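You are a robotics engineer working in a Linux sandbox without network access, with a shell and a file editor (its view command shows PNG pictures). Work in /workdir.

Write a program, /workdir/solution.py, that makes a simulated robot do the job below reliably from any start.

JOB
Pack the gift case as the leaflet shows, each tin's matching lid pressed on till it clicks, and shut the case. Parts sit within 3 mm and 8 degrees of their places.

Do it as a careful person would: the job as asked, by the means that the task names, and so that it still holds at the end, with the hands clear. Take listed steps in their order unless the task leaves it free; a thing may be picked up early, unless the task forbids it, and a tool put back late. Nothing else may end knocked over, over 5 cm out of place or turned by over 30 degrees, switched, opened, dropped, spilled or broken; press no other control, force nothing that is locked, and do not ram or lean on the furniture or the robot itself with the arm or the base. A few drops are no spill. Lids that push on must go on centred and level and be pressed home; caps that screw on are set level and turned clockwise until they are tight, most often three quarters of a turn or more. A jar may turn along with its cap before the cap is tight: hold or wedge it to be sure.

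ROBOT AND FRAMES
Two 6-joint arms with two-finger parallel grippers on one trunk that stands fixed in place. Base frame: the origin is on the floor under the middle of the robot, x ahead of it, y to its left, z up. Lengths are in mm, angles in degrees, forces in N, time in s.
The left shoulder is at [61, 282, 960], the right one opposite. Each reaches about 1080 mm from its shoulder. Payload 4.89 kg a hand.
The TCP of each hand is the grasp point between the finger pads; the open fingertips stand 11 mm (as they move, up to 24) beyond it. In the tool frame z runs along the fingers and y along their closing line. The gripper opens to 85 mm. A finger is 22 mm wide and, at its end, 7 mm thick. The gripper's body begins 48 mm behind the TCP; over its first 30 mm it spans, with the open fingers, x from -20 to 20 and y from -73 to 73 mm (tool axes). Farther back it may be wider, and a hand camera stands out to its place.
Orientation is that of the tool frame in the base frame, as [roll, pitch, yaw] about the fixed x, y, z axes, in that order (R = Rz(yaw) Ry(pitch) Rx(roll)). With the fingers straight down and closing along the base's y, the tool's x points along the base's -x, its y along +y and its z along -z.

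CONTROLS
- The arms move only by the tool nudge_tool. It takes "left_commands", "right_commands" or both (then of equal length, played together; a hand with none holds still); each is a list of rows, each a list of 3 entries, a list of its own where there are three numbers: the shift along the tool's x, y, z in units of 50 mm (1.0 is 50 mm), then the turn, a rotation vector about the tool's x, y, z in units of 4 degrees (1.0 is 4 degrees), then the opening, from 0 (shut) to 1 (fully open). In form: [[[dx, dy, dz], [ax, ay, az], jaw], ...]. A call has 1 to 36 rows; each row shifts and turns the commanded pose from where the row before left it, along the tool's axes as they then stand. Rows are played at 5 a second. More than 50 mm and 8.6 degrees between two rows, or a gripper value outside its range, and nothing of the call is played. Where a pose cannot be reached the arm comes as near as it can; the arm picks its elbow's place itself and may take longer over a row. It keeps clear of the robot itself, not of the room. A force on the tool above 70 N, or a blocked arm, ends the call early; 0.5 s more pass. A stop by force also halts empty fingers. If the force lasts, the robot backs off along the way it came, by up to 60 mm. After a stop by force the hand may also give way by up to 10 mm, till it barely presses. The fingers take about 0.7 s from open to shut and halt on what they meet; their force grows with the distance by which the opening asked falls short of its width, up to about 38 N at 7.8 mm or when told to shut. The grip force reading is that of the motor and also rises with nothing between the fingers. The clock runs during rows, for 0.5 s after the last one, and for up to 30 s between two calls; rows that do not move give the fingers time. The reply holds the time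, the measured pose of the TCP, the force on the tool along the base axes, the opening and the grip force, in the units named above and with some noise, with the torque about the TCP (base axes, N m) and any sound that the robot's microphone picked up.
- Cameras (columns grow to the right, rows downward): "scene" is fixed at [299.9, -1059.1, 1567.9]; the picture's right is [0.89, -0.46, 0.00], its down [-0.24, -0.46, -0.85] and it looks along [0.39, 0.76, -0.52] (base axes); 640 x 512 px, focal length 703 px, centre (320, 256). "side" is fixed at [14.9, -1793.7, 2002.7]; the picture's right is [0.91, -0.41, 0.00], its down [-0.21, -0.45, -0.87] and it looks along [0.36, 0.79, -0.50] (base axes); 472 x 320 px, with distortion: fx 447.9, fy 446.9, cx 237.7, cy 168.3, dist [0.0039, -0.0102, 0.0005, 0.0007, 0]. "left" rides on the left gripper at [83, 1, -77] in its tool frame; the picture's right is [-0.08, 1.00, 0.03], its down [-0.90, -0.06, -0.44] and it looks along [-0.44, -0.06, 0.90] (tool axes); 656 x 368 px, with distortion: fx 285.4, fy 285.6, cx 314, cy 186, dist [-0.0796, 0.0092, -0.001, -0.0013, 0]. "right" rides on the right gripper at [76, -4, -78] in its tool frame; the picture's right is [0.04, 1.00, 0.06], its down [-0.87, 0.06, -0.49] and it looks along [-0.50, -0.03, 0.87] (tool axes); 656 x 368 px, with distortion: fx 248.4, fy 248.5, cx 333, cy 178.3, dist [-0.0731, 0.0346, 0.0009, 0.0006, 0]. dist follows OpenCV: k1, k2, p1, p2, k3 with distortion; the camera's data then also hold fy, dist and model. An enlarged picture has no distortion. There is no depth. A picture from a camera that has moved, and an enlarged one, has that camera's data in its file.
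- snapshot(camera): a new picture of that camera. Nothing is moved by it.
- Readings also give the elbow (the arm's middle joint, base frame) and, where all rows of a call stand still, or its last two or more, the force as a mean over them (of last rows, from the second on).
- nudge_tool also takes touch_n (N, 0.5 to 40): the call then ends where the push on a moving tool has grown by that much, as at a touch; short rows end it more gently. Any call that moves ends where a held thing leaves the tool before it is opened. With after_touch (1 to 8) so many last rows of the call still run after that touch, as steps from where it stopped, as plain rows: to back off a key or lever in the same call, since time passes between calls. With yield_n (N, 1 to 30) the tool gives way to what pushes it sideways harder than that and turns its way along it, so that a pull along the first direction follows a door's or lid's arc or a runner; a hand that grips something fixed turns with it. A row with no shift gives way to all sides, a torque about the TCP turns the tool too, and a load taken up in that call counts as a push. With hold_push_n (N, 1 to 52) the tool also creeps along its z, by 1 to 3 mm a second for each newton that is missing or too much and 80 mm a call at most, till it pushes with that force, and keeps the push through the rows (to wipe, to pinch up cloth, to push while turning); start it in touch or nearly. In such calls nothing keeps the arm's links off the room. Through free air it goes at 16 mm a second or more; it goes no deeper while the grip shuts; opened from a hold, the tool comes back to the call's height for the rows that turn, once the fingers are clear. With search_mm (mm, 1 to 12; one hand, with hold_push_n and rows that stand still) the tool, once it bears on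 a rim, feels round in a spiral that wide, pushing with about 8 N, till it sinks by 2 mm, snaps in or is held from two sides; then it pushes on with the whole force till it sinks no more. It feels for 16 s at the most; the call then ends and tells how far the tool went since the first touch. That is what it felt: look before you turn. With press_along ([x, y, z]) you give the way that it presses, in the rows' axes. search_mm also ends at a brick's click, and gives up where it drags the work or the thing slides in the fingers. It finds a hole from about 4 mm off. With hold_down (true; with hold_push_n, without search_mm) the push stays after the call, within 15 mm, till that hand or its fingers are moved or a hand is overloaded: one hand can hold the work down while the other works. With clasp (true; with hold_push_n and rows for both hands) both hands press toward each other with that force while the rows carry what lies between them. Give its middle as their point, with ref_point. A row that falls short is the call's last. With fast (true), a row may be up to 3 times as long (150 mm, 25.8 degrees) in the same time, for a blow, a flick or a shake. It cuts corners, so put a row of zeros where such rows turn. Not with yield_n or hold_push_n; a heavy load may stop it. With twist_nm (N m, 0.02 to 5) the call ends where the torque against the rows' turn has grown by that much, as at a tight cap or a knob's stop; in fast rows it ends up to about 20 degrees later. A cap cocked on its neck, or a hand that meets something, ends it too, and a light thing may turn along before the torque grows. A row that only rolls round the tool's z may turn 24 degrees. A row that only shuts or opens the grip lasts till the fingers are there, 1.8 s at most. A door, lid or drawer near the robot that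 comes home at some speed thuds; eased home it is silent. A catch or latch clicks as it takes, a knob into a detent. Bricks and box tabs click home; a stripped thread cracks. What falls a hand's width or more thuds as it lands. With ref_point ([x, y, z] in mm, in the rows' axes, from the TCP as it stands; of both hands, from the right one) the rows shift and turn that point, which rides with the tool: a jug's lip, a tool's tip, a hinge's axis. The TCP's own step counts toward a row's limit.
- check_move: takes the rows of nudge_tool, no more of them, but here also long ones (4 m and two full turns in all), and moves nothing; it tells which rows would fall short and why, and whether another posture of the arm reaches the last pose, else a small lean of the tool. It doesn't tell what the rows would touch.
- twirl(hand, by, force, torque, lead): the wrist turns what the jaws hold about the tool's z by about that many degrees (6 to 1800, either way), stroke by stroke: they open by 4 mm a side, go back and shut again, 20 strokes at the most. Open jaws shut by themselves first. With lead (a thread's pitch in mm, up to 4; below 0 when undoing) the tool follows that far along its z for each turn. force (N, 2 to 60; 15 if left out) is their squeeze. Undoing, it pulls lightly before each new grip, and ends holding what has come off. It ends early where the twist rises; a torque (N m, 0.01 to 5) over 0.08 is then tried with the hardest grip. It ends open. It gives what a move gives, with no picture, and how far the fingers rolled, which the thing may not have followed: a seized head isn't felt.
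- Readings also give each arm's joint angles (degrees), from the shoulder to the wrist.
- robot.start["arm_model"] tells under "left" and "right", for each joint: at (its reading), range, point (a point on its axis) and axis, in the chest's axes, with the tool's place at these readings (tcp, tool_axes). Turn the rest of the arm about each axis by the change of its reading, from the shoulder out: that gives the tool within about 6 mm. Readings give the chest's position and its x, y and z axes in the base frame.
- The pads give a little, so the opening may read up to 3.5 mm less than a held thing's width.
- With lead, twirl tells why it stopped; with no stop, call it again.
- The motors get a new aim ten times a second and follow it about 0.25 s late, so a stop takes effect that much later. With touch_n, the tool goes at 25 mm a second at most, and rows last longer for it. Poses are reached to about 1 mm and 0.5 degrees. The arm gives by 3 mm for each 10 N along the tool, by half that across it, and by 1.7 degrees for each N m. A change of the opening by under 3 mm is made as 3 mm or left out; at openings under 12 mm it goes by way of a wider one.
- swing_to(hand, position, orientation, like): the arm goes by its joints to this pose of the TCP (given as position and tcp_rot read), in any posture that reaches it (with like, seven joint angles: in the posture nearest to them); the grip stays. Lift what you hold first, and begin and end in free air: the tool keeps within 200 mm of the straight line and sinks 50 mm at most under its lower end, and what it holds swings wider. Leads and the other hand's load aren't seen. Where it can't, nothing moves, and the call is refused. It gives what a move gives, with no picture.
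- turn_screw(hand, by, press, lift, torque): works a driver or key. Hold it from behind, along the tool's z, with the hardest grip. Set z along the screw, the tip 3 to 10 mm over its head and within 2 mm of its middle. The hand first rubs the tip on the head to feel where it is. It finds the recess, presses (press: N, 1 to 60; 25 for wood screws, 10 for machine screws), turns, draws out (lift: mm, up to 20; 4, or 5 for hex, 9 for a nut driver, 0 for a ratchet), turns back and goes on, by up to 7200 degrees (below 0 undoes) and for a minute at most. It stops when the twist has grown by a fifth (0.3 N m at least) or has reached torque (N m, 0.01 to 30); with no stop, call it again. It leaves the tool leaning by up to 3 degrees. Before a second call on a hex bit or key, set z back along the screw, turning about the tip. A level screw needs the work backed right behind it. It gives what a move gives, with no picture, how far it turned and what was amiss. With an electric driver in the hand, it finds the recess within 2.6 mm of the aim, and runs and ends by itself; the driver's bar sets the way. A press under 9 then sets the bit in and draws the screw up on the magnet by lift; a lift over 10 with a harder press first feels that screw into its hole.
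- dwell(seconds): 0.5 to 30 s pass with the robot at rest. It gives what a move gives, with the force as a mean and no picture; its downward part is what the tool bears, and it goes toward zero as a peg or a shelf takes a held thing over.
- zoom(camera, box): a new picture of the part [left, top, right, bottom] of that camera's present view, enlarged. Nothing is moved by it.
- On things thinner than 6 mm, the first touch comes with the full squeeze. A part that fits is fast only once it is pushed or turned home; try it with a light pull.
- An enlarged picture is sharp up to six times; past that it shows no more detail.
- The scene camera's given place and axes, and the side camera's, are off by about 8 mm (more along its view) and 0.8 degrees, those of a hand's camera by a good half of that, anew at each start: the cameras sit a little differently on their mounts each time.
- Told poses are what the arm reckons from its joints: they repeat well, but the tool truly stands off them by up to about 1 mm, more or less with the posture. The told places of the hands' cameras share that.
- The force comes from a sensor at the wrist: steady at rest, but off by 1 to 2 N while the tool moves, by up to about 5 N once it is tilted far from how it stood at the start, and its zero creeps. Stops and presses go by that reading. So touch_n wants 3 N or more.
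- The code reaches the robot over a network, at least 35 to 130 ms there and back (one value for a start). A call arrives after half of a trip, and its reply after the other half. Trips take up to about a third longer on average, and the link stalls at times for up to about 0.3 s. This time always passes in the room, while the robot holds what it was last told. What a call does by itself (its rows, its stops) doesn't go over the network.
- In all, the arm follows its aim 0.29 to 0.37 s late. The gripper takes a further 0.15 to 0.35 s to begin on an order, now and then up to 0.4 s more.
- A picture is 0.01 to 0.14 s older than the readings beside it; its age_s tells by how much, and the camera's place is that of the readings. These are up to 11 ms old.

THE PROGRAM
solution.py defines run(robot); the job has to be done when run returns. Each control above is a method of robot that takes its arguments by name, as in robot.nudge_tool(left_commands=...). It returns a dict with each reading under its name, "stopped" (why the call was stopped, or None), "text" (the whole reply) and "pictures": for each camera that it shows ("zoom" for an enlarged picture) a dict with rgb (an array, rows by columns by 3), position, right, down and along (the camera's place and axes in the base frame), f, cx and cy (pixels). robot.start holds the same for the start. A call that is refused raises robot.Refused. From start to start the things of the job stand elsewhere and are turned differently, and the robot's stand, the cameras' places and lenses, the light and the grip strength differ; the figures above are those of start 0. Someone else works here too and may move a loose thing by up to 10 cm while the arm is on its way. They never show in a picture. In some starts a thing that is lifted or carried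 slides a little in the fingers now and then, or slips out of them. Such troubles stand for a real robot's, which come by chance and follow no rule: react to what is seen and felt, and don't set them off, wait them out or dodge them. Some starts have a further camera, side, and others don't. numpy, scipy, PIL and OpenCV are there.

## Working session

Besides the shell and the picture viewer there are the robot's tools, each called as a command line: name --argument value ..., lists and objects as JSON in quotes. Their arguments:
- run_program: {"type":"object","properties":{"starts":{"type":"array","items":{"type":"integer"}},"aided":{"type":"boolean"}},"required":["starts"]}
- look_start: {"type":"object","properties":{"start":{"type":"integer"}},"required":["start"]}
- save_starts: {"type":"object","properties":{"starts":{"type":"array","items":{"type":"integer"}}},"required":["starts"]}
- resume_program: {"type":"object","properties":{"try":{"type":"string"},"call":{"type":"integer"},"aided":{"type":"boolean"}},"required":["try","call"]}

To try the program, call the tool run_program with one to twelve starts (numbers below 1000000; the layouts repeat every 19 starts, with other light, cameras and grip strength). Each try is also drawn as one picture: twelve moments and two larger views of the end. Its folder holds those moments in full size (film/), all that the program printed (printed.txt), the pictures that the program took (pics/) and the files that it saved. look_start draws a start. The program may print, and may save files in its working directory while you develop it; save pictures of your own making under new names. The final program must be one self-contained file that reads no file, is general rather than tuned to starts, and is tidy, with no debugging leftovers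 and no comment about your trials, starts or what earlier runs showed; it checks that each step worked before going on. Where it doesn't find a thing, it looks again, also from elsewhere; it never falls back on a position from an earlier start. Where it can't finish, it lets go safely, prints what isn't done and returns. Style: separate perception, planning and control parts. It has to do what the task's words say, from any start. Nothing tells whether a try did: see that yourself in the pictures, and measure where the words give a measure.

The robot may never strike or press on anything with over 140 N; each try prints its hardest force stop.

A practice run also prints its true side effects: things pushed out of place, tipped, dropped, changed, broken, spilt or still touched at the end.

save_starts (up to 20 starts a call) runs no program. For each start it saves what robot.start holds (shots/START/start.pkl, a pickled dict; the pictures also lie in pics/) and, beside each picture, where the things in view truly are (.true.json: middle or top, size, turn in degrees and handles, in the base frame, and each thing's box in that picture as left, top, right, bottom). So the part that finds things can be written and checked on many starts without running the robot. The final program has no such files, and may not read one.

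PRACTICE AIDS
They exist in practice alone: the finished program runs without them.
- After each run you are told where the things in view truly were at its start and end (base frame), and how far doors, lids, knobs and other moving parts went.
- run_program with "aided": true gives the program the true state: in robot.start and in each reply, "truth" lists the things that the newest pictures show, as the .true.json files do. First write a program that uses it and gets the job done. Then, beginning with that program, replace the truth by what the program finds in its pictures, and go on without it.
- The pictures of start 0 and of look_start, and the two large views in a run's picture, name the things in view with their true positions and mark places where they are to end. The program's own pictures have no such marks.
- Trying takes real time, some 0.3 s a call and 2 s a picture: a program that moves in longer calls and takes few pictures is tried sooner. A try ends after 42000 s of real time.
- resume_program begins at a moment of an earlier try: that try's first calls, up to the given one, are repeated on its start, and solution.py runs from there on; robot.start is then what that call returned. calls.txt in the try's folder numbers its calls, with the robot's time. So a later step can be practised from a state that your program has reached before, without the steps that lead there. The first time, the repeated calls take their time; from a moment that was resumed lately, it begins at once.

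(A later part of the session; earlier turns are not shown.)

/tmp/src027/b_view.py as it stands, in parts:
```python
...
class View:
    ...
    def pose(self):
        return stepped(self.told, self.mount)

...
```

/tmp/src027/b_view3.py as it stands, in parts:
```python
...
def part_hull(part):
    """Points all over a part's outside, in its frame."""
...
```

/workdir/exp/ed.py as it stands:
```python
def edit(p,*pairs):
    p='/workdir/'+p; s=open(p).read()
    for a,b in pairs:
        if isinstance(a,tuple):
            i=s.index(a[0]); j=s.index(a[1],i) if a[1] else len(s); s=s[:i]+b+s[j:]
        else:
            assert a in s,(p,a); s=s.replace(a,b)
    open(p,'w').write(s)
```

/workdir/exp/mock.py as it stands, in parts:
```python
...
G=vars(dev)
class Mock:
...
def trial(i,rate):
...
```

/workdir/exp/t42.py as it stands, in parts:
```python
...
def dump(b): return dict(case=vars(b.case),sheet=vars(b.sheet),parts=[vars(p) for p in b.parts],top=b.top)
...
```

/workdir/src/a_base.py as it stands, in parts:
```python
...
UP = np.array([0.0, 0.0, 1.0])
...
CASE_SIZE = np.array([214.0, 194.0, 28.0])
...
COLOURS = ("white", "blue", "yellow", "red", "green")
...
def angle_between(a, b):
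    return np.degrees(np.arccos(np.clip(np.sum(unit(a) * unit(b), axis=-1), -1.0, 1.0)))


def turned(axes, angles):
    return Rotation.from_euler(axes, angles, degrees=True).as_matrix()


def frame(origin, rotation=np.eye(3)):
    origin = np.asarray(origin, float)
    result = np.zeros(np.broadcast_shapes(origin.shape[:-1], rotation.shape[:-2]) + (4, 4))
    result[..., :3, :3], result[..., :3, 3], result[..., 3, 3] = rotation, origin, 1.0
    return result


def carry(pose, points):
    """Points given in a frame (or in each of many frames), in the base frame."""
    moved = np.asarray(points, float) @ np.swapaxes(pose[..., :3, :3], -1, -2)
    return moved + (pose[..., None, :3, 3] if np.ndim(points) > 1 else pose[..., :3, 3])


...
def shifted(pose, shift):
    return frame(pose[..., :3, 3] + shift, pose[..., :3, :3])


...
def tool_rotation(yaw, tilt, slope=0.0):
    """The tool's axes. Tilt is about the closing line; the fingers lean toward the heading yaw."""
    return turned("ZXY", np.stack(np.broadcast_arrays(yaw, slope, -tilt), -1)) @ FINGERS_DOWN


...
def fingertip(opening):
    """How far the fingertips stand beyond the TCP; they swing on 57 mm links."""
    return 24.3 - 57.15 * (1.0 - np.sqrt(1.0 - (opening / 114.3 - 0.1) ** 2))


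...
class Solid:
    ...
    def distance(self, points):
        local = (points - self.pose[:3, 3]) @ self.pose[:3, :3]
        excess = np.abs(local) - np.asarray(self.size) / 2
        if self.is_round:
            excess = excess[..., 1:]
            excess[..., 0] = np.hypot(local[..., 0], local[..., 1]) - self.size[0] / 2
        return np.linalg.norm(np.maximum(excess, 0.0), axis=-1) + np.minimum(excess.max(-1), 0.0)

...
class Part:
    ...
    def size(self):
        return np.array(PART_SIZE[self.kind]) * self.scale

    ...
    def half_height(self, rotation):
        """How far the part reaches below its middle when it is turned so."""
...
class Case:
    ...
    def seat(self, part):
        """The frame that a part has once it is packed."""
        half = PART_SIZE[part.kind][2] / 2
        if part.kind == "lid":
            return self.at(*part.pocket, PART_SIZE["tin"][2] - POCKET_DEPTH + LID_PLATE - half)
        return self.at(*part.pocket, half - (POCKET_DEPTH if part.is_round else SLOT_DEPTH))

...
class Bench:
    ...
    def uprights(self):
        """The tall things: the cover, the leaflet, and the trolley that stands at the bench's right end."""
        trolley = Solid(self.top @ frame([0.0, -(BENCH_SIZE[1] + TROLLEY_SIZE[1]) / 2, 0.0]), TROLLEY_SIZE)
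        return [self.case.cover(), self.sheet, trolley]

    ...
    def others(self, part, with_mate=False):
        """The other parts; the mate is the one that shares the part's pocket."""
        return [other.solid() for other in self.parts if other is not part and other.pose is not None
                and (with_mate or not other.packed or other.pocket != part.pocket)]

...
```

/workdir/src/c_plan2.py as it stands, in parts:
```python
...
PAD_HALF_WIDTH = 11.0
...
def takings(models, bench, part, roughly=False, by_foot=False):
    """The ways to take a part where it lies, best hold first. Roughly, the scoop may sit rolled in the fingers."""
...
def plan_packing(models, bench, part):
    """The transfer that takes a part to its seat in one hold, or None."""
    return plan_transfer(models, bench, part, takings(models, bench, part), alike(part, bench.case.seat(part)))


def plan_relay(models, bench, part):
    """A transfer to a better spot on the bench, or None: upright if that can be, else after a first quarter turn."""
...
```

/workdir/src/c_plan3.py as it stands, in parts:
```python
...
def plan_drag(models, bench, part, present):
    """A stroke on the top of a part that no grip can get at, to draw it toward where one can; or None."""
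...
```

```bash
cd /workdir && cat src/c_plan.py src/c_plan2.py src/c_plan3.py
```

```text
# =============================================================================
# Planning
# =============================================================================

FULL_OPENING = 85.0
# The arm's links count as rows of balls, which go on into the caps that stand out behind the wrist's joints.
LINK_RADIUS, CAP_LENGTH = 46.0, 32.0


class ArmModel:
    """Reach and bulk of one arm, in the posture with the elbow up and the wrist down."""

    def __init__(self, model, chest, camera):
        points, axes = np.array(model["point"]) + chest, np.array(model["axis"])
        wrist = points[5] + axes[5] * ((points[6] - points[5]) @ axes[5])
        self.base = points[0]
        self.upper = np.linalg.norm(np.cross(points[3] - points[1], axes[1]))
        self.fore = np.linalg.norm(np.cross(points[4] - points[3], axes[1]))
        self.offset = (wrist - self.base) @ axes[1]
        self.link = np.linalg.norm(wrist - points[5])
        self.hand = np.linalg.norm(np.array(model["tcp"]) + chest - wrist)
        self.camera = camera
        self.other_hand = np.array(PARKING) * [1.0, -np.sign(self.base[1])]

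    def posture(self, poses):
        """For tool frames: whether they are in reach, the last joint's angle, and the ends of the links."""
        along = poses[:, :3, 2]
        wrist = poses[:, :3, 3] - self.hand * along
        spread = np.maximum(np.linalg.norm((wrist - self.base)[:, :2], axis=1), 150.0)
        heading = np.radians(heading_of(wrist - self.base)) - np.arcsin(self.offset / spread)
        ahead = np.stack([np.cos(heading), np.sin(heading), 0.0 * heading], -1)
        aside = np.cross(UP, ahead)
        link = unit(np.cross(along, aside))
        knuckle = wrist - self.link * link
        forearm_end = knuckle - self.offset * aside
        span = forearm_end - self.base
        stretch = np.linalg.norm(span, axis=1)
        foot = (stretch ** 2 + self.upper ** 2 - self.fore ** 2) / (2 * stretch)
        rise = np.sqrt(np.maximum(self.upper ** 2 - foot ** 2, 0.0))
        elbow = self.base + unit(span) * foot[:, None] + np.cross(unit(span), aside) * rise[:, None]
        roll = np.degrees(np.arctan2(-np.sum(poses[:, :3, 1] * link, 1), -np.sum(poses[:, :3, 0] * link, 1)))
        in_reach = ((stretch < self.upper + self.fore - 7.0) & (np.sum(span * ahead, 1) > 220.0)
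                    & (np.abs(roll) < 166.0) & (np.abs(np.sum(along * aside, 1)) < 0.92)
                    & (np.abs(heading) < 1.4) & (np.linalg.norm(wrist[:, :2] - self.other_hand, axis=1) > 340.0))
        ends = [(elbow, forearm_end), (forearm_end - CAP_LENGTH * aside, knuckle),
                (knuckle - CAP_LENGTH * link, wrist), (wrist - CAP_LENGTH * along, wrist + 72.0 * along)]
        return in_reach, roll, ends

    def hand_balls(self, opening):
        """Balls (x, y, z, radius) in the tool frame that stand for the hand and its camera."""
        inner, tip = opening / 2, fingertip(opening)
        finger = [(x, inner + y, tip - z, 0.0) for x in (-11.0, 0.0, 11.0)
                  for y, z in ((0, 0), (7, 0), (13, 6), (0, 18), (13, 20), (14, 34))]
        finger += [(x, inner + 5, tip - 45, 8.0) for x in (-13.0, 13.0)]
        finger += [(0.0, inner + 18, tip - 46, 15.0), (0.0, 0.6 * inner + 37, tip - 67, 16.0),
                   (0.0, 0.22 * inner + 52, tip - 89, 16.0), (0.0, 20.0, -72.0, 24.0)]
        body = [(0.0, 0.0, -108.0, 43.0), (0.0, 0.0, -138.0, 44.0), (55.0, 0.0, -105.0, 14.0),
                (-44.0, 0.0, -82.0, 22.0), (-44.0, 0.0, -105.0, 22.0),
                (*carry(self.camera, [0.0, 0.0, -16.0]), 25.0)]
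        return np.vstack([finger, np.array(finger) * [1, -1, 1, 1], body])

    def clearance(self, poses, balls, solids):
        """The least gap between arm and solids for each tool frame; -inf where out of reach."""
        in_reach, _, ends = self.posture(poses)
        gaps = np.full(len(poses), -np.inf)
        links = [np.linspace(a[in_reach], b[in_reach], count, axis=1) for (a, b), count in zip(ends, (12, 6, 5, 4))]
        centres = np.concatenate([carry(poses[in_reach], balls[:, :3])] + links, axis=1)
        radii = np.full(centres.shape[1], LINK_RADIUS)
        radii[:len(balls)] = balls[:, 3]
        gaps[in_reach] = np.min([(solid.distance(centres) - radii).min(1) for solid in solids], axis=0)
        return gaps

    def states(self, poses):
        """Place, yaw, tilt and slope of tool frames. The yaw runs on with the wrist, which cannot turn all round."""
        yaw, tilt, slope = tool_angles(poses)
        roll = self.posture(poses)[1]
        return np.column_stack([poses[:, :3, 3], roll + wrap(yaw - roll), tilt, slope])

    def sweep(self, start, end, step, turn):
        """Tool frames from start to end, no more than a step and a turn apart."""
        first, last = self.states(np.array([start, end]))
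        change = last - first
        count = int(max(np.linalg.norm(change[:3]) / step, np.linalg.norm(change[3:]) / turn)) + 1
        states = np.linspace(first, last, count + 1)[1:]
        return frame(states[:, :3], tool_rotation(*states[:, 3:].T))


def route(model, start, goal, balls, solids, price=None):
    """Waypoints from start to goal on which the arm keeps clear of the solids, or None.

    The way is short, or else cheap by a price that is asked for each place on it.
    """
    ends = np.array([start, goal])
    end_gaps = np.nan_to_num(model.clearance(ends, balls, solids), neginf=0.0)

    def are_clear(poses):
        away = np.linalg.norm(poses[:, None, :3, 3] - ends[:, :3, 3], axis=2)
        margins = np.minimum((end_gaps - 2.0 + 0.1 * away).min(1), ROUTE_MARGIN)
        return model.clearance(poses, balls, solids) >= margins

    def is_free(a, b):
        return are_clear(model.sweep(a, b, 12.0, 5.0)).all()

    if not price and is_free(start, goal):
        return [goal]
    vias = scattered(np.array([start, *model.sweep(start, goal, 20.0, 10.0)]), 6000)
    way = cheapest_way(model, np.array([start, *vias[are_clear(vias)], goal]), is_free, price)
    return way and (cheapest_way(model, np.array(way), is_free, price) or way)[1:]


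def scattered(poses, count):
    """Copies of the poses, shifted and turned at random; half of them stay at their height."""
    random = np.random.default_rng(0)
    steps = random.normal(size=(count, 5)) * random.choice([30.0, 80.0, 140.0, 200.0], (count, 1))
    steps[:, 2] = np.maximum(steps[:, 2], 0.0)
    poses = random.choice(poses, count)
    yaw, tilt, slope = tool_angles(poses)
    return frame(poses[:, :3, 3] + steps[:, :3], tool_rotation(yaw + steps[:, 3] / 6, tilt + steps[:, 4] / 10, slope))


def cheapest_way(model, poses, is_free, price):
    """The cheapest free way from the first of the tool frames to the last, from neighbour to neighbour; or None."""
    marks = model.states(poses) * [1.0, 1.0, 1.0, 1.5, 1.5, 1.5]
    lengths, neighbours = KDTree(marks).query(marks, min(25, len(poses)))
    prices = price(np.linspace(marks[:, None, :3], marks[neighbours, :3], 9)).mean(0) if price else 1.0
    graph = csr_array((np.ravel((lengths + 5.0) * prices), (np.indices(lengths.shape)[0].ravel(), neighbours.ravel())))
    graph = graph.maximum(graph.T)
    is_open = cache(lambda a, b: is_free(poses[a], poses[b]))
    for _ in range(300):
        onward, way = dijkstra(graph, indices=len(poses) - 1, return_predecessors=True)[1], [0]
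        while onward[way[-1]] >= 0:
            way.append(onward[way[-1]])
        blocked = [(b, a) for a, b in zip(way, way[1:]) if not is_open(a, b)]
        if not blocked:
            return list(poses[way]) if len(way) > 1 else None
        graph[tuple(zip(*blocked))] = np.inf
    return None


RELEASE_GAP = 3.0
CARRY_GAP = 11.0
DRAG, TIPPING = 50.0, 18.0
PAD_HALF_WIDTH = 11.0
# Ways to draw a part out where it cannot rise straight, as run over rise in the case's axes.
RETREATS = [(0.0, 0.7, 0.0), (0.7, 0.0, 0.0), (-0.7, 0.0, 0.0), (0.0, -0.7, 0.0), (0.0, 1.8, 0.0)]


@dataclass
class Access:
    """A tool frame at a part, the shift from there up into free air, and the opening on that way."""
    cost: float
    tool: np.ndarray
    way: np.ndarray
    opening: float

    @property
    def hover(self):
        return shifted(self.tool, self.way)


@dataclass
class Transfer:
    """How an arm takes a part, with the tool's frame in the part's as the hold, and where it sets it down."""
    cost: float
    side: str
    pick: Access
    hold: np.ndarray
    place: Access = None


def cheapest(plans):
    return min((plan for plan in plans if plan), key=lambda plan: plan.cost, default=None)


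def alike(part, pose, step=10.0):
    """The frames in which the part looks as it does in this one."""
    return pose @ frame([0, 0, 0], turned("z", np.arange(0.0, 360.0, step if part.is_round else 180.0)[:, None]))


def part_balls(part, hold, radius=0.0):
    """Balls round a held part, in the tool frame."""
    ends = (-part.size[2] / 2, part.size[2] / 2)
    rims = [ring(part.size[0] / 2, z, count=12) if part.is_round else rectangle(part.size, z, spacing=30.0)
            for z in ends] + [ring(0.0, z, count=1) for z in ends]
    return np.pad(carry(np.linalg.inv(hold), np.concatenate(rims)[:, 0]), ((0, 0), (0, 1)), constant_values=radius)


def tip_at(point, rotation, opening, cornering):
    """The tool frame with its fingertips' lowest part at the point: their edge, or in a tilt their corner."""
    rise = rotation[..., 2, 0]
    across = -PAD_HALF_WIDTH * np.clip(rise * cornering, -1.0, 1.0)
    anchor = rotation[..., 0] * across[..., None] + rotation[..., 2] * fingertip(opening)
    anchor[..., 2] = rotation[..., 2, 2] * fingertip(opening) - PAD_HALF_WIDTH * np.abs(rise)
    return frame(point - anchor, rotation)


def holds(part):
    """Ways to hold a part by its upper end, best first: costs and tool frames in the part's frame."""
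    depths = [(1.0, 1.5, 0.0), (1.0, 0.0, 25.0), (0.6, 1.5, 40.0)]
    found = []
    for tilt, (depth, cornering, cost), along in itertools.product(
            range(-60, 51, 5), depths, [0] if part.is_round else [0, -25, 25]):
        point = np.array([along, 0.0, part.size[2] / 2 - depth * GRIP_DEPTH[part.kind] * part.scale])
        found.append((cost + abs(tilt) + abs(along), tip_at(point, tool_rotation(0.0, tilt), part.size[1], cornering)))
    return sorted(found, key=lambda hold: hold[0])


def access(model, bench, part, poses, hold, gap=RELEASE_GAP, retreats=()):
    """The best way for the hand to and from a part in one of the poses, or None."""
    opening = part.size[1] + 2 * gap
    opened = model.hand_balls(opening)
    hand = np.unique(np.vstack([opened, model.hand_balls(part.size[1])]), axis=0)
    laden = np.vstack([hand, part_balls(part, hold, -4.0)])
    tools = poses @ hold
    for solids in (bench.floors(), bench.uprights()):
        tools = tools[model.clearance(tools, hand, solids) > 0.8]
    for lean in [np.zeros(3), *retreats] if len(tools) else []:
        way = (UP + lean) * bench.lift(part, poses[0])
        path = np.concatenate([shifted(tools, way * share) for share in np.linspace(0.0, 1.0, 10) ** 1.5])

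        def room(balls, solids):
            return model.clearance(path, balls, solids).reshape(-1, len(tools)).min(0)

        to_parts, to_uprights = room(laden, bench.others(part)), room(laden, bench.uprights())
        costs = (5.0 * np.maximum(9.0 - to_parts, 0.0) + 2.0 * np.maximum(18.0 - to_uprights, 0.0)
                 + 0.03 * np.abs(model.posture(tools)[1]) + 300.0 * np.abs(tools[:, 2, 1])
                 + 20.0 * np.linalg.norm(lean) + 4.0 * (8.0 - gap))
        costs[(to_parts < 1.0) | (to_uprights < 3.0)] = np.inf
        if lean.any():
            costs[(room(opened, [part.solid()]) < 3.0) | (room(hand, bench.floors()) < 0.8)] = np.inf
        if np.isfinite(costs.min()):
            return Access(costs.min(), tools[np.argmin(costs)], way, opening)
    return None


def takings(models, bench, part, roughly=False, by_foot=False):
    """The ways to take a part where it lies, best hold first. Roughly, the scoop may sit rolled in the fingers."""
    slopes = [[0.0], [-7.0], [7.0], [-14.0], [14.0], [-20.0], [20.0]] if roughly and not part.is_round else [[0.0]]
    poses = (alike(part, part.pose)[:, None] @ frame([0, 0, 0], turned("x", slopes))).reshape(-1, 4, 4)
    retreats = RETREATS @ bench.case.pose[:3, :3].T
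    for cost, hold in holds(part):
        hold = OVERTURN @ hold if by_foot else hold
        for side, model in models.items():
            pick = cheapest(access(model, bench, part, poses, hold, gap, retreats) for gap in (8.0, 3.5))
            if pick:
                yield Transfer(cost, side, pick, hold)


def plan_transfer(models, bench, part, ways, targets):
    """The best of the ways to take a part for bringing it to one of the targets, or None."""
    chosen = None
    for taking in ways:
        if chosen and taking.cost > chosen.cost - 30.0:
            break
        place = access(models[taking.side], bench, part, targets, taking.hold)
        if place:
            chosen = cheapest([chosen, replace(taking, cost=taking.cost + taking.pick.cost + place.cost, place=place)])
    return chosen


def free_spots(bench, part):
    """Roomy spots on the bench, those first that both arms reach with ease."""
    spots = carry(bench.top, lattice((*(BENCH_SIZE / 2 - 70.0), 0.0), 20.0) + 10.0 * UP)
    solids = [bench.case.body(), *bench.uprights(), *bench.others(part)]
    room = np.min([solid.distance(spots + UP * rise) for rise in (0.0, 100.0, 200.0) for solid in solids], axis=0)
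    room -= part.size[0] / 2
    costs = np.hypot(spots[:, 0] - 700.0, spots[:, 1]) + 5.0 * np.maximum(70.0 - room, 0.0)
    costs[room < 20.0] = np.inf
    for _ in range(12):
        if np.isfinite(costs.min()):
            spot = spots[np.argmin(costs)]
            costs[np.linalg.norm(spots - spot, axis=1) < 70.0] = np.inf
            yield spot[:2]


def resting(bench, part, spot, rotation=np.eye(3)):
    """The poses of a part that rests so on the bench, at all headings."""
    turns = turned("z", np.arange(0.0, 360.0, 15.0)[:, None]) @ rotation
    return frame([*spot, bench.case.table + part.half_height(rotation)], turns)


def plan_packing(models, bench, part):
    """The transfer that takes a part to its seat in one hold, or None."""
    return plan_transfer(models, bench, part, takings(models, bench, part), alike(part, bench.case.seat(part)))


def plan_relay(models, bench, part):
    """A transfer to a better spot on the bench, or None: upright if that can be, else after a first quarter turn."""
    upward = part.pose[2, 2]
    quarter_turns = turned("y", [[90.0], [-90.0]])
    for upright in [True] * bool(upward > -0.3) + [False] * bool(upward < 0.9):
        ways = takings(models, bench, part, roughly=True, by_foot=not upright and upward < 0.0)
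        for spot in free_spots(bench, part):
            ways, unused = itertools.tee(ways)
            standing = resting(bench, part, spot)
            lying = np.concatenate([resting(bench, part, spot, turn) for turn in quarter_turns])
            if part.kind == "lid":
                lying = shifted(lying, -0.6 * TIPPING * UP)
            first = plan_transfer(models, bench, part, unused, standing if upright else lying)
            if first and part.kind == "lid" and not upright:
                return first
            if first:
                then, moved = supposing(bench, part, first.place.tool @ np.linalg.inv(first.hold))
                targets = alike(part, bench.case.seat(part)) if upright else standing
                if plan_transfer(models, then, moved, takings(models, then, moved), targets):
                    return first
    return None


def plan_rest(model, bench, part, hold):
    """Where a held part is set down on the bench, upright if the hold allows, or None."""
    for lean, spot in itertools.product((0.0, 90.0, -90.0, 180.0), free_spots(bench, part)):
        place = access(model, bench, part, shifted(resting(bench, part, spot, turned("y", lean)), 3.0 * UP), hold)
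        if place:
            return place
    return None


def supposing(bench, part, pose):
    """The bench and the part as they would be with the part in that pose."""
    moved = replace(part, pose=pose)
    return replace(bench, parts=[moved if other is part else other for other in bench.parts]), moved


def tool_choices(least_tilt, most_tilt):
    yaw, tilt = (grid.ravel() for grid in np.meshgrid(np.arange(-180.0, 180.0, 10.0),
                                                      np.arange(least_tilt, most_tilt + 1.0, 5.0)))
    return yaw, tilt, tool_rotation(yaw, tilt)


def plan_look(model, bench, point, distance, heading, lean):
    """A tool frame that shows the point from a distance, leaning about so far toward the heading, or None."""
    yaw, tilt, rotations = tool_choices(-30.0, 50.0)
    tools = frame(point - rotations @ carry(model.camera, [0.0, -0.1 * distance, distance]), rotations)
    eyes = (tools @ model.camera)[:, :3, 3]
    hidden = np.mean([bench.case.cover().hides(eyes, point + shift) for shift in lattice((25, 25, 0), 25.0)], axis=0)
    costs = np.abs(wrap(yaw - heading)) + 2.0 * np.abs(tilt - lean) + 150.0 * hidden
    costs[model.clearance(tools, model.hand_balls(FULL_OPENING), bench.surroundings()) < ROUTE_MARGIN + 5.0] = np.inf
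    return tools[np.argmin(costs)] if np.isfinite(costs.min()) else None


@dataclass
class Stroke:
    """Tool frames for empty fingers: one in free air, the one where they set to work, and their way on from there."""
    cost: float
    side: str
    tools: np.ndarray


def plan_touch(models, bench, point, shifts, solids, present):
    """A stroke of shut fingertips through the point plus each shift, as upright as they can be, or None."""
    yaw, tilt, rotations = tool_choices(-45.0, 50.0)
    yaw, tilt = np.concatenate([yaw, yaw]), np.concatenate([tilt, 1.3 * tilt])
    rotations = np.concatenate([rotations, tool_rotation(yaw[:len(rotations)], 0.0, tilt[:len(rotations)])])
    tools = shifted(tip_at(point, rotations, 0.0, 12.0), np.array(shifts)[:, None])
    strokes = []
    for side, model in models.items():
        room = np.min([model.clearance(frames, model.hand_balls(0.0), solids) for frames in tools], axis=0)
        costs = (np.abs(tilt) + 0.1 * np.abs(wrap(yaw - tool_angles(present[side])[0]))
                 + 0.02 * apart(present[side], tools[0, 0]) + 2.0 * np.maximum(15.0 - room, 0.0))
        costs[(room < 2.0) | ~model.posture(shifted(tools[1], -20.0 * UP))[0]] = np.inf
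        strokes += [Stroke(costs.min(), side, tools[:, np.argmin(costs)])] * bool(np.isfinite(costs.min()))
    return cheapest(strokes)


def plan_drag(models, bench, part, present):
    """A stroke on the top of a part that no grip can get at, to draw it toward where one can; or None."""
    solids = [bench.case.body(), *bench.uprights(), *bench.others(part)]
    hull = carry(part.pose, part_hull(part))

    def is_takeable(shift):
        return any(takings(models, *supposing(bench, part, shifted(part.pose, shift)), by_foot=part.pose[2, 2] < -0.3))

    def room(direction):
        gaps = [solid.distance(hull + share * DRAG * direction).min() for solid in solids for share in (0.3, 0.6, 1.0)]
        return min(*gaps, bench.inset(hull + DRAG * direction).min() - 15.0)

    def merit(direction):
        return min(room(direction), 25.0) + 20.0 * direction @ bench.case.pose[:3, 1]

    directions = ring(1.0, 0.0, count=24).mean(1)
    if part.is_round and abs(part.pose[2, 2]) < 0.5:
        directions = directions[np.abs(directions @ part.pose[:3, 2]) > 0.98]
    for direction in sorted(directions, key=merit, reverse=True) * (not is_takeable(0.0)):
        point = part.pose[:3, 3] + UP * part.half_height(part.pose) + 0.25 * part.size[1] * direction * part.is_round
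        shifts = [UP * bench.lift(part, part.pose) + DRAG * direction, np.zeros(3), DRAG * direction]
        stroke = room(direction) > 1.0 and plan_touch(models, bench, point, shifts, [*bench.floors(), *solids], present)
        if stroke and any(is_takeable(strokes * DRAG * direction) for strokes in (1, 2)):
            return stroke
    return None


def plan_shutting(models, bench, approach):
    """A stroke of open fingers that come in from so far, astride the cover's edge, and lead it down; or None."""
    case = bench.case
    hinges = np.array([case.hinge(angle) for angle in np.arange(case.cover_angle + 4.5, 13.0, -3.0)])
    strokes = []
    for across, askew, facing, tilt, slope in itertools.product(
            (0.0, -45.0, 45.0, -80.0, 80.0), (0, -15, 15), (1, -1), range(-40, 41, 10), range(-24, 25, 8)):
        rotation = tool_rotation(heading_of(facing * case.pose[:3, 0]) + askew, tilt, slope)
        pad = [0.0, facing * FULL_OPENING / 2, fingertip(FULL_OPENING) - 18.0]
        edge = carry(hinges, np.array([across, -CASE_SIZE[1], COVER_DEPTH]) * case.scale)
        way = np.vstack([edge[0] - approach * rotation[:, 2], edge, edge[-1] + 30.0 * UP])
        tools = frame(way - rotation @ pad, rotation)
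        strokes += [Stroke(0.2 * abs(across) + abs(askew) + 0.5 * abs(tilt) + abs(slope), side, tools)
                    for side, model in models.items() if model.posture(tools)[0].all()]
    return next((stroke for stroke in sorted(strokes, key=lambda stroke: stroke.cost)
                 if leads_by_fingers(models[stroke.side], bench, stroke.tools)), None)


def leads_by_fingers(model, bench, tools):
    """Whether the hand comes in clear of the cover and then meets it with nothing but the fingers."""
    hand, pushed = model.hand_balls(FULL_OPENING), replace(bench.case)
    if (model.clearance(tools, hand, [bench.sheet, slab(bench.skyline)]).min() < 8.0
            or model.clearance(model.sweep(tools[0], tools[1], 8.0, 5.0), hand, [pushed.cover()]).min() < 6.0):
        return False
    for tool in tools[:, None]:
        for _ in range(12):
            pushed.cover_angle -= 0.5 * (model.clearance(tool, hand, [pushed.cover()])[0] < 0.0)
        if model.clearance(tool, hand[hand[:, 2] < fingertip(FULL_OPENING) - 50.0], [pushed.cover()])[0] < 6.0:
            return False
    return True


def lowered(model, bench, part, balls, poses):
    """The tool frames of a carry, each as low as can be. Only over the bare bench is no room left for sagging."""
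    if any(other.pose is None for other in bench.parts):
        return poses
    drops = np.arange(0.0, 120.0, 4.0)
    tried = shifted(poses[:, None], -drops[:, None] * UP).reshape(-1, 4, 4)
    things = [replace(thing, pose=shifted(thing.pose, (part.sag - CARRY_GAP) * UP))
              for thing in [bench.case.body(), *bench.others(part, True)]]
    under, beside = (model.clearance(tried, balls, solids).reshape(len(poses), -1)
                     for solids in ([slab(bench.case.table), *things], bench.uprights()))
    free = np.cumprod((under > CARRY_GAP) & (beside > np.minimum(0.8 * beside[:, :1], ROUTE_MARGIN)), axis=1).sum(1)
    drop = np.pad(drops[np.maximum(free - 1, 0)], 1, mode="edge")
    return shifted(poses, -np.min([drop[:-2], drop[1:-1], drop[2:]], axis=0)[:, None] * UP)


def plan_carry(model, bench, part, balls, start, hover, goal):
    """Tool frames on which a load goes out toward hover and on to the goal, or None.

    It stays over the bench, goes round other things rather than over them, and no higher than it must.
    """
    grid = grid_over(bench.region, bench.case.table, 5.0)
    relief = np.max([thing.height_over(grid) for thing in [bench.case.body(), *bench.others(part)]], axis=0)
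    footprint = cv2.getStructuringElement(cv2.MORPH_ELLIPSE, (int(part.size[0] + 2.5 * CARRY_GAP) // 5 | 1,) * 2)
    relief = cv2.dilate(relief.astype(np.float32), footprint)

    def price(places):
        below = sample(relief, (places - grid[0, 0])[..., 1::-1] / 5.0)
        above = np.maximum(places[..., 2] - min(hover[2, 3], goal[2, 3]), 0.0)
        return 30.0 + 1.3 * below + 3.0 * above + 8.0 * np.maximum(55.0 - bench.inset(places), 0.0)

    way = route(model, hover, goal, balls, bench.surroundings(), price)
    if not way:
        return None
    corners = [start, hover, *way]
    poses = np.concatenate([model.sweep(a, b, 14.0, 6.0) for a, b in zip(corners, corners[1:])])
    return lowered(model, bench, part, balls, poses)


def plan_rise(model, bench, tool, balls, load):
    """The shift that takes a hand from among the things up into free air, straight if that can be."""
    height = bench.skyline + (load.sag if load else 9.0) - np.min(carry(tool, balls[:, :3])[:, 2] - balls[:, 3])
    ways = (UP + [np.zeros(3), *RETREATS] @ bench.case.pose[:3, :3].T) * max(height, 0.0)

    def room(way):
        path = shifted(tool, np.linspace(0.0, 1.0, 7)[:, None] * way)
        gaps = [model.clearance(path, balls, solids) for solids in (bench.uprights(), bench.others(load, True))]
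        return sum(min(gap.min() + 1.0, gap[0], 3.0) for gap in np.maximum(gaps, -100.0))

    return max(ways, key=room)
```

```bash
cd /workdir && ps aux | grep mock | head; cat /tmp/a.txt /tmp/b.txt | cut -c1-500; cat exp/mock.py
```

```text
agent    21327  0.0  0.0   4320  2664 ?        S    20:23   0:00 grep mock
15 ok 336 4020 107s drop(yellow tin 90) drop(green tin 0 on case) drop(white lid 0) drop(white lid 180) drop(white lid 180) [The white lid: it is not where it should be.] drop(white lid 0) drop(white lid 0) drop(blue lid 0) drop(steel infuser 90)
16 ok 291 3357 149s drop(yellow lid 0) drop(yellow lid 0 on case) drop(yellow lid 180 on case) [The yellow lid: it is not where it should be.] drop(wooden scoop 0 on case) drop(steel infuser 0)
17 ok 308 3628 113s drop(white tin 90) drop(yellow tin 90) drop(yellow tin 0) drop(green tin 180 on case) drop(green tin 0) drop(white lid 0) drop(white lid 0) drop(wooden scoop 180)
3 FAIL 295 3339 100s drop(white tin 180 on case) drop(yellow tin 0) drop(yellow tin 0) drop(green tin 180) drop(green tin 90 on case) [The green tin: no hand can get at it.] drop(blue lid 0) drop(yellow lid 0) drop(wooden scoop 180) [Not done: the green tin is not packed; the green lid is not packed; the case is not shut.]
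"""kinematic stand-in for the robot, with perception replaced by the truth: tests logic and planning. mock.py SLIPRATE layouts..."""
import dev,copy,t9
from dev import *
G=vars(dev)
class Mock:
    class Refused(Exception): pass
    def __init__(s,i,rate,seed):
        s.W,s.models=t9.world(i%19); s.start=copy.deepcopy(t9.D[i%19][1]); s.rng=np.random.default_rng(seed); s.rate=rate
        s.pose={h:frame(s.start[h+'_position'],turned('xyz',s.start[h+'_tcp_rot'])) for h in s.models}; s.w={h:85. for h in s.models}
        s.held=None; s.calls=0; s.rows=0; s.notes=[]; s.P={str(p):p for p in s.W.parts}; s.snapped=set(); s.drops=0
    def height(s,pts,skip):
        c=s.W.case; l=carry(np.linalg.inv(c.pose),pts)/c.scale; h=np.where((abs(l[:,:2])<CASE_SIZE[:2]/2).all(1),c.top,c.table)
        for xy,r in [(p,POCKET_RADIUS+.7) for p in POCKETS]+[(TIMER_POCKET,TIMER_POCKET_RADIUS+.7)]: h[np.linalg.norm(l[:,:2]-xy,axis=1)<r]=c.top-POCKET_DEPTH*c.scale
        h[(abs(l[:,:2]-SLOT)<np.array(SLOT_SIZE)/2).all(1)]=c.top-SLOT_DEPTH*c.scale
        if c.cover_angle<5: h[h>c.table]=c.top+COVER_DEPTH*c.scale
        return h
    def touching(s,h):
        b=part_balls(s.held[0],s.held[1]) if s.held and s.held[2]==h else s.models[h].hand_balls(s.w[h])[:18]
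        pts=carry(s.pose[h],b[:,:3]); p=s.held and s.held[0]
        if (pts[:,2]<s.height(pts,p)-0.01).any(): return True
        if p and p.kind=='lid': pts=carry(p.pose,[[0,0,p.size[2]/2-LID_PLATE-LID_PLAY]])
        return any(o.solid().distance(pts).min()<-.01 for o in s.W.parts if o is not p)
    def drop(s,p):
        c=s.W.case; s.drops+=1
        for k in range(999):
            lean=s.rng.choice([0,0,90,180] if p.kind in('tin','infuser','timer') else [0,0,180]); R=turned('yz',[lean,s.rng.uniform(0,360)])
            pose=frame([*(p.pose[:2,3]+s.rng.normal(0,20+k,2)),0],R); pts=carry(pose,np.vstack([part_balls(p,np.eye(4))[:,:3],[0,0,0]])); hs=s.height(pts,p)
            pose[2,3]=hs.max()+p.half_height(R); pts[:,2]+=pose[2,3]
            if hs.max()>c.table and hs.min()==c.table: continue
            if min(o.distance(pts).min() for o in s.W.others(p,True)+s.W.uprights())>1: break
        p.pose=pose; s.notes.append('drop(%s %d%s)'%(p,lean,' on case'*int(hs.max()>c.table)))
    def snapshot(s,camera): return {'pictures':{camera:None}}
    def nudge_tool(s,touch_n=None,hold_push_n=None,press_along=None,search_mm=None,**k):
        (key,rows),=k.items(); h=key[:-9]; s.calls+=1; stopped=None; heard=''; m=s.models[h]
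        assert 1<=len(rows)<=36
        for sh,tu,jaw in rows:
            st=np.r_[np.array(sh)*50,np.array(tu)*4]; assert np.linalg.norm(st[:3])<=50 and np.linalg.norm(st[3:])<=8.6,st; s.rows+=1
            a=s.pose[h]
            for f in np.linspace(0,1,9)[1:] if touch_n else [1]:
                s.pose[h]=stepped(a,st*f)
                if s.held and s.held[2]==h: s.held[0].pose=s.pose[h]@np.linalg.inv(s.held[1])
                if touch_n and s.touching(h): stopped='touch'; break
            if not m.posture(s.pose[h][None])[0][0]: s.note('reach')
            w=jaw*85; tcp=carry(s.pose[h],[[x,0,fingertip(w)-z] for x in(-10,0,10) for z in (2,8)])
            if s.held and s.held[2]==h:
                if w>s.w[h]:
                    p=s.held[0]; s.held=None; s.w[h]=w
                    if p.kind=='lid' and abs(p.pose[2,2])<.5: p.pose=frame([*p.pose[:2,3],s.W.case.table+p.size[2]/2])
                elif s.rng.random()<s.rate*np.linalg.norm(st[:3])/400: p=s.held[0]; s.held=None; s.drop(p); s.w[h]=w; stopped='the held thing left the tool'
            else:
                for p in s.W.parts:
                    if w<p.size[1]<s.w[h] and p.solid().distance(tcp).min()<0: s.held=(p,np.linalg.inv(p.pose)@s.pose[h],h); w=p.size[1]
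                s.w[h]=w
            b=m.hand_balls(s.w[h]); mine=s.held and s.held[2]==h and s.held[0]
            if mine: b=np.vstack([b,part_balls(mine,s.held[1])])
            for p in s.W.parts:
                if p is not mine and -1e9<m.clearance(s.pose[h][None],b,[p.solid()])[0]<-1.5 and not(mine and mine.kind=='lid' and mine.pocket==p.pocket) and not stopped: s.note('hit %s'%p)
            if -1e9<m.clearance(s.pose[h][None],b,[s.W.sheet])[0]<0: s.note('hit sheet')
            c=s.W.case
            while c.cover_angle>0 and -1e9<m.clearance(s.pose[h][None],b,[c.cover()])[0]<0:
                if len(s.snapped)<5: s.note('hit cover'); break
                c.cover_angle=c.cover_angle-1 if c.cover_angle>60 else 0
            if hold_push_n:
                for p in s.W.parts:
                    if p.solid().distance(tcp).min()<5 and c.cover_angle and not s.held:
                        p.pose=shifted(p.pose,(s.pose[h]-a)[:3,3])
                        if hold_push_n>20 and p.kind=='lid': heard='snap'; s.snapped.add(p)
                if not c.cover_angle: heard='click'
            if stopped: break
        r={'stopped':stopped,'heard':heard}
        for h,p in s.pose.items(): r.update({h+'_position':p[:3,3],h+'_tcp_rot':Rotation.from_matrix(p[:3,:3]).as_euler('xyz',degrees=True),h+'_opening':s.w[h],h+'_wrist_force':[0,0,0]})
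        return r
    def note(s,t):
        f=sys._getframe(); names=[]
        while f:
            if f.f_code.co_filename.endswith('e_job.py'): names.append(f.f_code.co_name); part=f.f_locals.get('part','')
            if names and names[-1] in('advance','do','pack'): break
            f=f.f_back
        t='%s@%s:%s;'%(t,'<'.join(names[:-1]),part)
        if t not in s.notes: s.notes.append(t)
def trial(i,rate):
    R=Mock(i,rate,i)
    def survey(job):
        for arm in job.arms.values(): arm.move(frame([*arm.pose[:2,3],HIGH],FINGERS_DOWN))
        job.bench=copy.deepcopy(R.W)
    Job.survey=survey; Arm.look=Arm.look_closely=lambda a,*k:type('V',(),dict(sees=lambda *a:np.ones(1)))
    def true(p,like=None):
        t=R.P[str(p)].pose.copy()
        if like is None: return t
        a=alike(p,t,.5); return a[np.argmax(np.sum(a[:,:3,:3]*like[:3,:3],(1,2)))]
    G['fit_part']=lambda p,pose,*a,**k:(.7,true(p,pose)) if apart(pose,true(p))<8 else (.1,pose)
    Search.anywhere=lambda s,*a,**k:(.7,true(s.part)); G['right_way_up']=lambda p,pose,*a:pose
    G['measure_hold']=lambda p,tool,hold,*a:(.7,np.linalg.inv(true(p,tool@np.linalg.inv(hold)))@tool)
    G['refit_case']=lambda b,*a:(.8,R.W.case.pose)
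    G['share_in_sight']=lambda *a:1.; G['cover_angle']=lambda *a:R.W.case.cover_angle
    G['print']=lambda t:R.notes.append('['+t+']') if 'slipped' not in t and '['+t+']' not in R.notes else 0
    for k,f in globals().get('EXTRA',{}).items(): G[k]=f
    t=time.time(); run(R)
    print(i,'ok' if all(R.W.case.seats(p) for p in R.W.parts) and len(R.snapped)==5 and not R.W.case.cover_angle else 'FAIL',R.calls,R.rows,'%.0fs'%(time.time()-t),*[n for n in R.notes if 'packed and shut' not in n][:30],flush=True)
    return R
if __name__=='__main__':
    for i in map(int,sys.argv[2:]): trial(i,float(sys.argv[1]))
```

```bash
cd /workdir/exp && export OMP_NUM_THREADS=1 OPENBLAS_NUM_THREADS=1 && cat > t49.py <<'E'
import mock,sys,time,pickle
from mock import *
np.set_printoptions(precision=1,suppress=True)
def timed(n):
    old=G[n]
    def f(models,bench,part,*a):
        t=time.time(); r=old(models,bench,part,*a)
        if time.time()-t>8 or (n=='plan_drag'):
            c=bench.case
            print(n,part,'%.0fs'%(time.time()-t),bool(r),'local',carry(np.linalg.inv(c.pose),part.pose[:3,3]),'axis',c.pose[:3,:3].T@part.pose[:3,2],part.pose[:3,3],flush=True)
            pickle.dump((vars(c),vars(bench.sheet),[vars(p) for p in bench.parts],bench.top,str(part)),open('/tmp/stuck%s.pkl'%sys.argv[2],'wb'))
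        return r
    G[n]=f
for n in('plan_packing','plan_relay','plan_drag'): timed(n)
trial(int(sys.argv[2]),float(sys.argv[1]))
E
(timeout 500 python t49.py 0.3 5 > /tmp/a.txt 2>&1 & timeout 500 python t49.py 0.3 3 > /tmp/b.txt 2>&1; wait); cat /tmp/a.txt; echo; cat /tmp/b.txt
```

```text
plan_drag white tin 0s False local [23.4  5.5 21.9] axis [0. 1. 0.] [ 865.7 -163.7  777.9]
plan_relay blue tin 9s True local [269.3 192.3  -4.8] axis [ 0.  0. -1.] [810.9 140.2 751.2]
plan_drag yellow tin 1s True local [232.5 108.7  -4.8] axis [ 0.8 -0.7  0. ] [868.7  69.5 751.2]
plan_packing steel infuser 20s False local [ 48.2 310.7  -5.7] axis [0. 0. 1.] [605.   -3.  750.3]
plan_relay steel infuser 168s False local [ 48.2 310.7  -5.7] axis [0. 0. 1.] [605.   -3.  750.3]
plan_drag steel infuser 0s False local [ 48.2 310.7  -5.7] axis [0. 0. 1.] [605.   -3.  750.3]
plan_drag white tin 0s False local [23.4  5.5 21.9] axis [0. 1. 0.] [ 865.7 -163.7  777.9]
plan_packing steel infuser 20s False local [ 48.2 310.7  -5.7] axis [0. 0. 1.] [605.   -3.  750.3]

plan_drag green tin 0s False local [-62.5  44.8  23.3] axis [0.4 0.9 0. ] [849.9 198.8 785.3]
plan_drag green tin 0s False local [-62.5  44.8  23.3] axis [0.4 0.9 0. ] [849.9 198.8 785.3]
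plan_drag green tin 0s False local [-62.5  44.8  23.3] axis [0.4 0.9 0. ] [849.9 198.8 785.3]
3 FAIL 295 3339 99s drop(white tin 180 on case) drop(yellow tin 0) drop(yellow tin 0) drop(green tin 180) drop(green tin 90 on case) [The green tin: no hand can get at it.] drop(blue lid 0) drop(yellow lid 0) drop(wooden scoop 180) [Not done: the green tin is not packed; the green lid is not packed; the case is not shut.]
```

```bash
cd /workdir/exp && export OMP_NUM_THREADS=1 OPENBLAS_NUM_THREADS=1 && cat > t50.py <<'E'
"""parts lying on the case: can they be got?  t50.py N layouts"""
import mock,sys,time,pickle
from mock import *
np.set_printoptions(precision=1,suppress=True)
N=int(sys.argv[1]); tot=Counter()
for i in map(int,sys.argv[2:]):
    for k in range(N):
        R=Mock(i,0,i*100+k); W=R.W; c=W.case; rng=R.rng
        order=[R.P[n] for n in ['%s tin'%x for x in COLOURS]+['%s lid'%x for x in COLOURS]+['wooden scoop','wooden timer','steel infuser']]
        j=rng.choice([0,1,2,3,4,11,12]); p=order[j]
        for o in order[:j]: o.pose=c.seat(o); o.packed=True
        for t in range(999):
            Rm=turned('yz',[90,rng.uniform(0,360)]); pose=frame([*(c.seat(p)[:2,3]+rng.normal(0,20,2)),c.top+p.half_height(Rm)],Rm)
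            pts=carry(pose,part_hull(p))
            if (abs(carry(np.linalg.inv(c.pose),pose[:3,3]))[:2]<CASE_SIZE[:2]/2*c.scale-5).all() and min(o.distance(pts).min() for o in W.others(p,True)+W.uprights())>.5: break
        p.pose=pose; t=time.time(); steps=[]; loc=carry(np.linalg.inv(c.pose),pose[:3,3])[:2]; ax=(c.pose[:3,:3].T@pose[:3,2])[:2]
        for s in range(4):
            pl=plan_packing(R.models,W,p)
            if pl: steps.append('pack'); break
            pl=plan_relay(R.models,W,p)
            if pl: p.pose=pl.place.tool@np.linalg.inv(pl.hold); steps.append('relay%d'%angle_between(p.pose[:3,2],UP)); continue
            st=plan_drag(R.models,W,p,R.pose)
            if st: p.pose=shifted(p.pose,(st.tools[2]-st.tools[1])[:3,3]); steps.append('drag'); continue
            steps.append('STUCK'+'(takeable)'*any(takings(R.models,W,p))); break
        tot[steps[-1]]+=1
        print(i,p,loc,ax,steps,'%.0fs'%(time.time()-t),flush=True)
print(tot)
E
(timeout 500 python t50.py 3 0 2 4 6 8 10 12 > /tmp/a.txt 2>&1 & timeout 500 python t50.py 3 1 3 5 7 9 13 15 > /tmp/b.txt 2>&1; wait); cat /tmp/a.txt; echo; cat /tmp/b.txt
```

```text
0 wooden timer [ 67.4 -49.3] [-1. -0.] ['pack'] 1s
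0 red tin [11.7 62.3] [-1.  -0.3] ['pack'] 2s
0 wooden timer [ 77.2 -40.4] [ 0.5 -0.9] ['pack'] 0s
2 white tin [ -4.5 -18.2] [ 0.9 -0.4] ['pack'] 0s
2 yellow tin [82.5 15.2] [ 0.3 -0.9] ['pack'] 0s
2 blue tin [-52.  -28.3] [-0.2 -1. ] ['pack'] 0s
4 wooden timer [ 81.1 -57.1] [0.9 0.5] ['pack'] 0s
4 red tin [-19.8  39. ] [0.7 0.7] ['STUCK'] 2s
4 wooden timer [ 81.8 -22.1] [-0.7 -0.7] ['STUCK'] 1s
6 yellow tin [56.  46.9] [0.7 0.7] ['STUCK'] 1s
6 yellow tin [26.2 55.6] [ 1.  -0.1] ['STUCK'] 1s
6 blue tin [-97.9 -10.4] [ 1. -0.] ['pack'] 1s
8 white tin [ -8.9 -17.7] [-1.   0.3] ['STUCK'] 2s
8 red tin [-42.3  52.2] [-0.1 -1. ] ['pack'] 1s
8 yellow tin [76.3 30.4] [ 0.6 -0.8] ['pack'] 0s
10 blue tin [-31.7  34.1] [-0.8 -0.7] ['pack'] 6s
10 steel infuser [55.  -6.3] [0.9 0.5] ['STUCK'] 2s
10 green tin [-73.9  45.2] [1. 0.] ['STUCK'] 1s
12 green tin [-75.8  45.2] [ 0. -1.] ['pack'] 2s
12 steel infuser [55.2  6.5] [ 0.1 -1. ] ['pack'] 6s
12 green tin [-47.6  65.5] [-0.9  0.4] ['STUCK'] 1s
Counter({'pack': 13, 'STUCK': 8})

1 wooden timer [ 62.1 -44.6] [ 0.3 -0.9] ['pack'] 0s
1 yellow tin [51.6 70.7] [-0.9 -0.4] ['pack'] 1s
1 red tin [-21.2  53.4] [-0. -1.] ['pack'] 1s
3 white tin [ 0.7 -9. ] [ 0.5 -0.8] ['pack'] 0s
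3 blue tin [-70.4 -44.8] [0.5 0.9] ['pack'] 0s
3 wooden timer [ 85.6 -62.5] [-0.9 -0.3] ['pack'] 0s
5 green tin [-54.4  66.1] [-0.4 -0.9] ['pack'] 1s
5 steel infuser [55.5 -4.8] [-1.   0.2] ['pack'] 3s
5 blue tin [-86.7  -9.2] [0.3 1. ] ['STUCK'] 3s
7 blue tin [-92.5  -4.4] [-0.9 -0.4] ['pack'] 1s
7 white tin [23.5 16.3] [-0.1  1. ] ['STUCK'] 2s
7 white tin [28.8 29.5] [-1. -0.] ['pack'] 1s
9 green tin [-51.3  43.9] [ 0.3 -0.9] ['STUCK'] 2s
9 green tin [-63.9  39. ] [-1. -0.] ['pack'] 4s
9 wooden timer [ 85.9 -74.6] [-0.5 -0.9] ['STUCK'] 1s
13 red tin [-14.1  54.2] [0.9 0.5] ['pack'] 1s
13 white tin [17.4  3.6] [-0.8  0.6] ['STUCK'] 1s
13 red tin [-25.7  51. ] [-0.2  1. ] ['STUCK'] 2s
15 white tin [36.8 12.9] [0.8 0.5] ['STUCK'] 1s
15 steel infuser [63.8 -7.9] [ 1.  -0.1] ['STUCK'] 1s
15 white tin [39.   3.8] [-0.9 -0.3] ['pack'] 0s
Counter({'pack': 13, 'STUCK': 8})
```

```bash
cd /workdir/exp && export OMP_NUM_THREADS=1 OPENBLAS_NUM_THREADS=1 && grep -n "def holds" -A10 ../src/c_plan2.py && python - <<'E'
from ed import edit
edit('src/c_plan2.py',
('''    """Ways to hold a part by its upper end, best first: costs and tool frames in the part's frame."""''',
 '''    """Costs and tool frames, in the part's frame, of the ways to hold it by its upper end; from the side come last."""'''),
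('''    return sorted(found, key=lambda hold: hold[0])''',
 '''    for tilt in (70, 90, 110, 125, -70, -90, -110, -125) * (part.size[2] > 3 * PAD_HALF_WIDTH):
        rotation = tool_rotation(0.0, tilt)
        point = UP * (part.size[2] / 2 - PAD_HALF_WIDTH) + rotation[:, 2] * (8.0 - fingertip(part.size[1]))
        found.append((60.0 + abs(tilt), frame(point, rotation)))
    return sorted(found, key=lambda hold: hold[0])'''))
E
(timeout 560 python t50.py 3 0 2 4 6 8 10 12 > /tmp/a.txt 2>&1 & timeout 560 python t50.py 3 1 3 5 7 9 13 15 > /tmp/b.txt 2>&1; wait); grep -v "\['pack'\]" /tmp/a.txt; echo; grep -v "\['pack'\]" /tmp/b.txt
```

```text
58:def holds(part):
59-    """Ways to hold a part by its upper end, best first: costs and tool frames in the part's frame."""
60-    depths = [(1.0, 1.5, 0.0), (1.0, 0.0, 25.0), (0.6, 1.5, 40.0)]
61-    found = []
62-    for tilt, (depth, cornering, cost), along in itertools.product(
63-            range(-60, 51, 5), depths, [0] if part.is_round else [0, -25, 25]):
64-        point = np.array([along, 0.0, part.size[2] / 2 - depth * GRIP_DEPTH[part.kind] * part.scale])
65-        found.append((cost + abs(tilt) + abs(along), tip_at(point, tool_rotation(0.0, tilt), part.size[1], cornering)))
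66-    return sorted(found, key=lambda hold: hold[0])
67-
68-
Traceback (most recent call last):
  File "/workdir/exp/t50.py", line 18, in <module>
    pl=plan_packing(R.models,W,p)
  File "/workdir/src/c_plan2.py", line 149, in plan_packing
    return plan_transfer(models, bench, part, takings(models, bench, part), alike(part, bench.case.seat(part)))
  File "/workdir/src/c_plan2.py", line 117, in plan_transfer
    for taking in ways:
                  ^^^^
  File "/workdir/src/c_plan2.py", line 106, in takings
    for cost, hold in holds(part):
                      ~~~~~^^^^^^
  File "/workdir/src/c_plan2.py", line 66, in holds
    for tilt in (70, 90, 110, 125, -70, -90, -110, -125) * (part.size[2] > 3 * PAD_HALF_WIDTH):
                ~~~~~~~~~~~~~~~~~~~~~~~~~~~~~~~~~~~~~~~~~^~~~~~~~~~~~~~~~~~~~~~~~~~~~~~~~~~~~~
TypeError: can't multiply sequence by non-int of type 'numpy.bool'

Traceback (most recent call last):
  File "/workdir/exp/t50.py", line 18, in <module>
    pl=plan_packing(R.models,W,p)
  File "/workdir/src/c_plan2.py", line 149, in plan_packing
    return plan_transfer(models, bench, part, takings(models, bench, part), alike(part, bench.case.seat(part)))
  File "/workdir/src/c_plan2.py", line 117, in plan_transfer
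    for taking in ways:
                  ^^^^
  File "/workdir/src/c_plan2.py", line 106, in takings
    for cost, hold in holds(part):
                      ~~~~~^^^^^^
  File "/workdir/src/c_plan2.py", line 66, in holds
    for tilt in (70, 90, 110, 125, -70, -90, -110, -125) * (part.size[2] > 3 * PAD_HALF_WIDTH):
                ~~~~~~~~~~~~~~~~~~~~~~~~~~~~~~~~~~~~~~~~~^~~~~~~~~~~~~~~~~~~~~~~~~~~~~~~~~~~~~
TypeError: can't multiply sequence by non-int of type 'numpy.bool'
```

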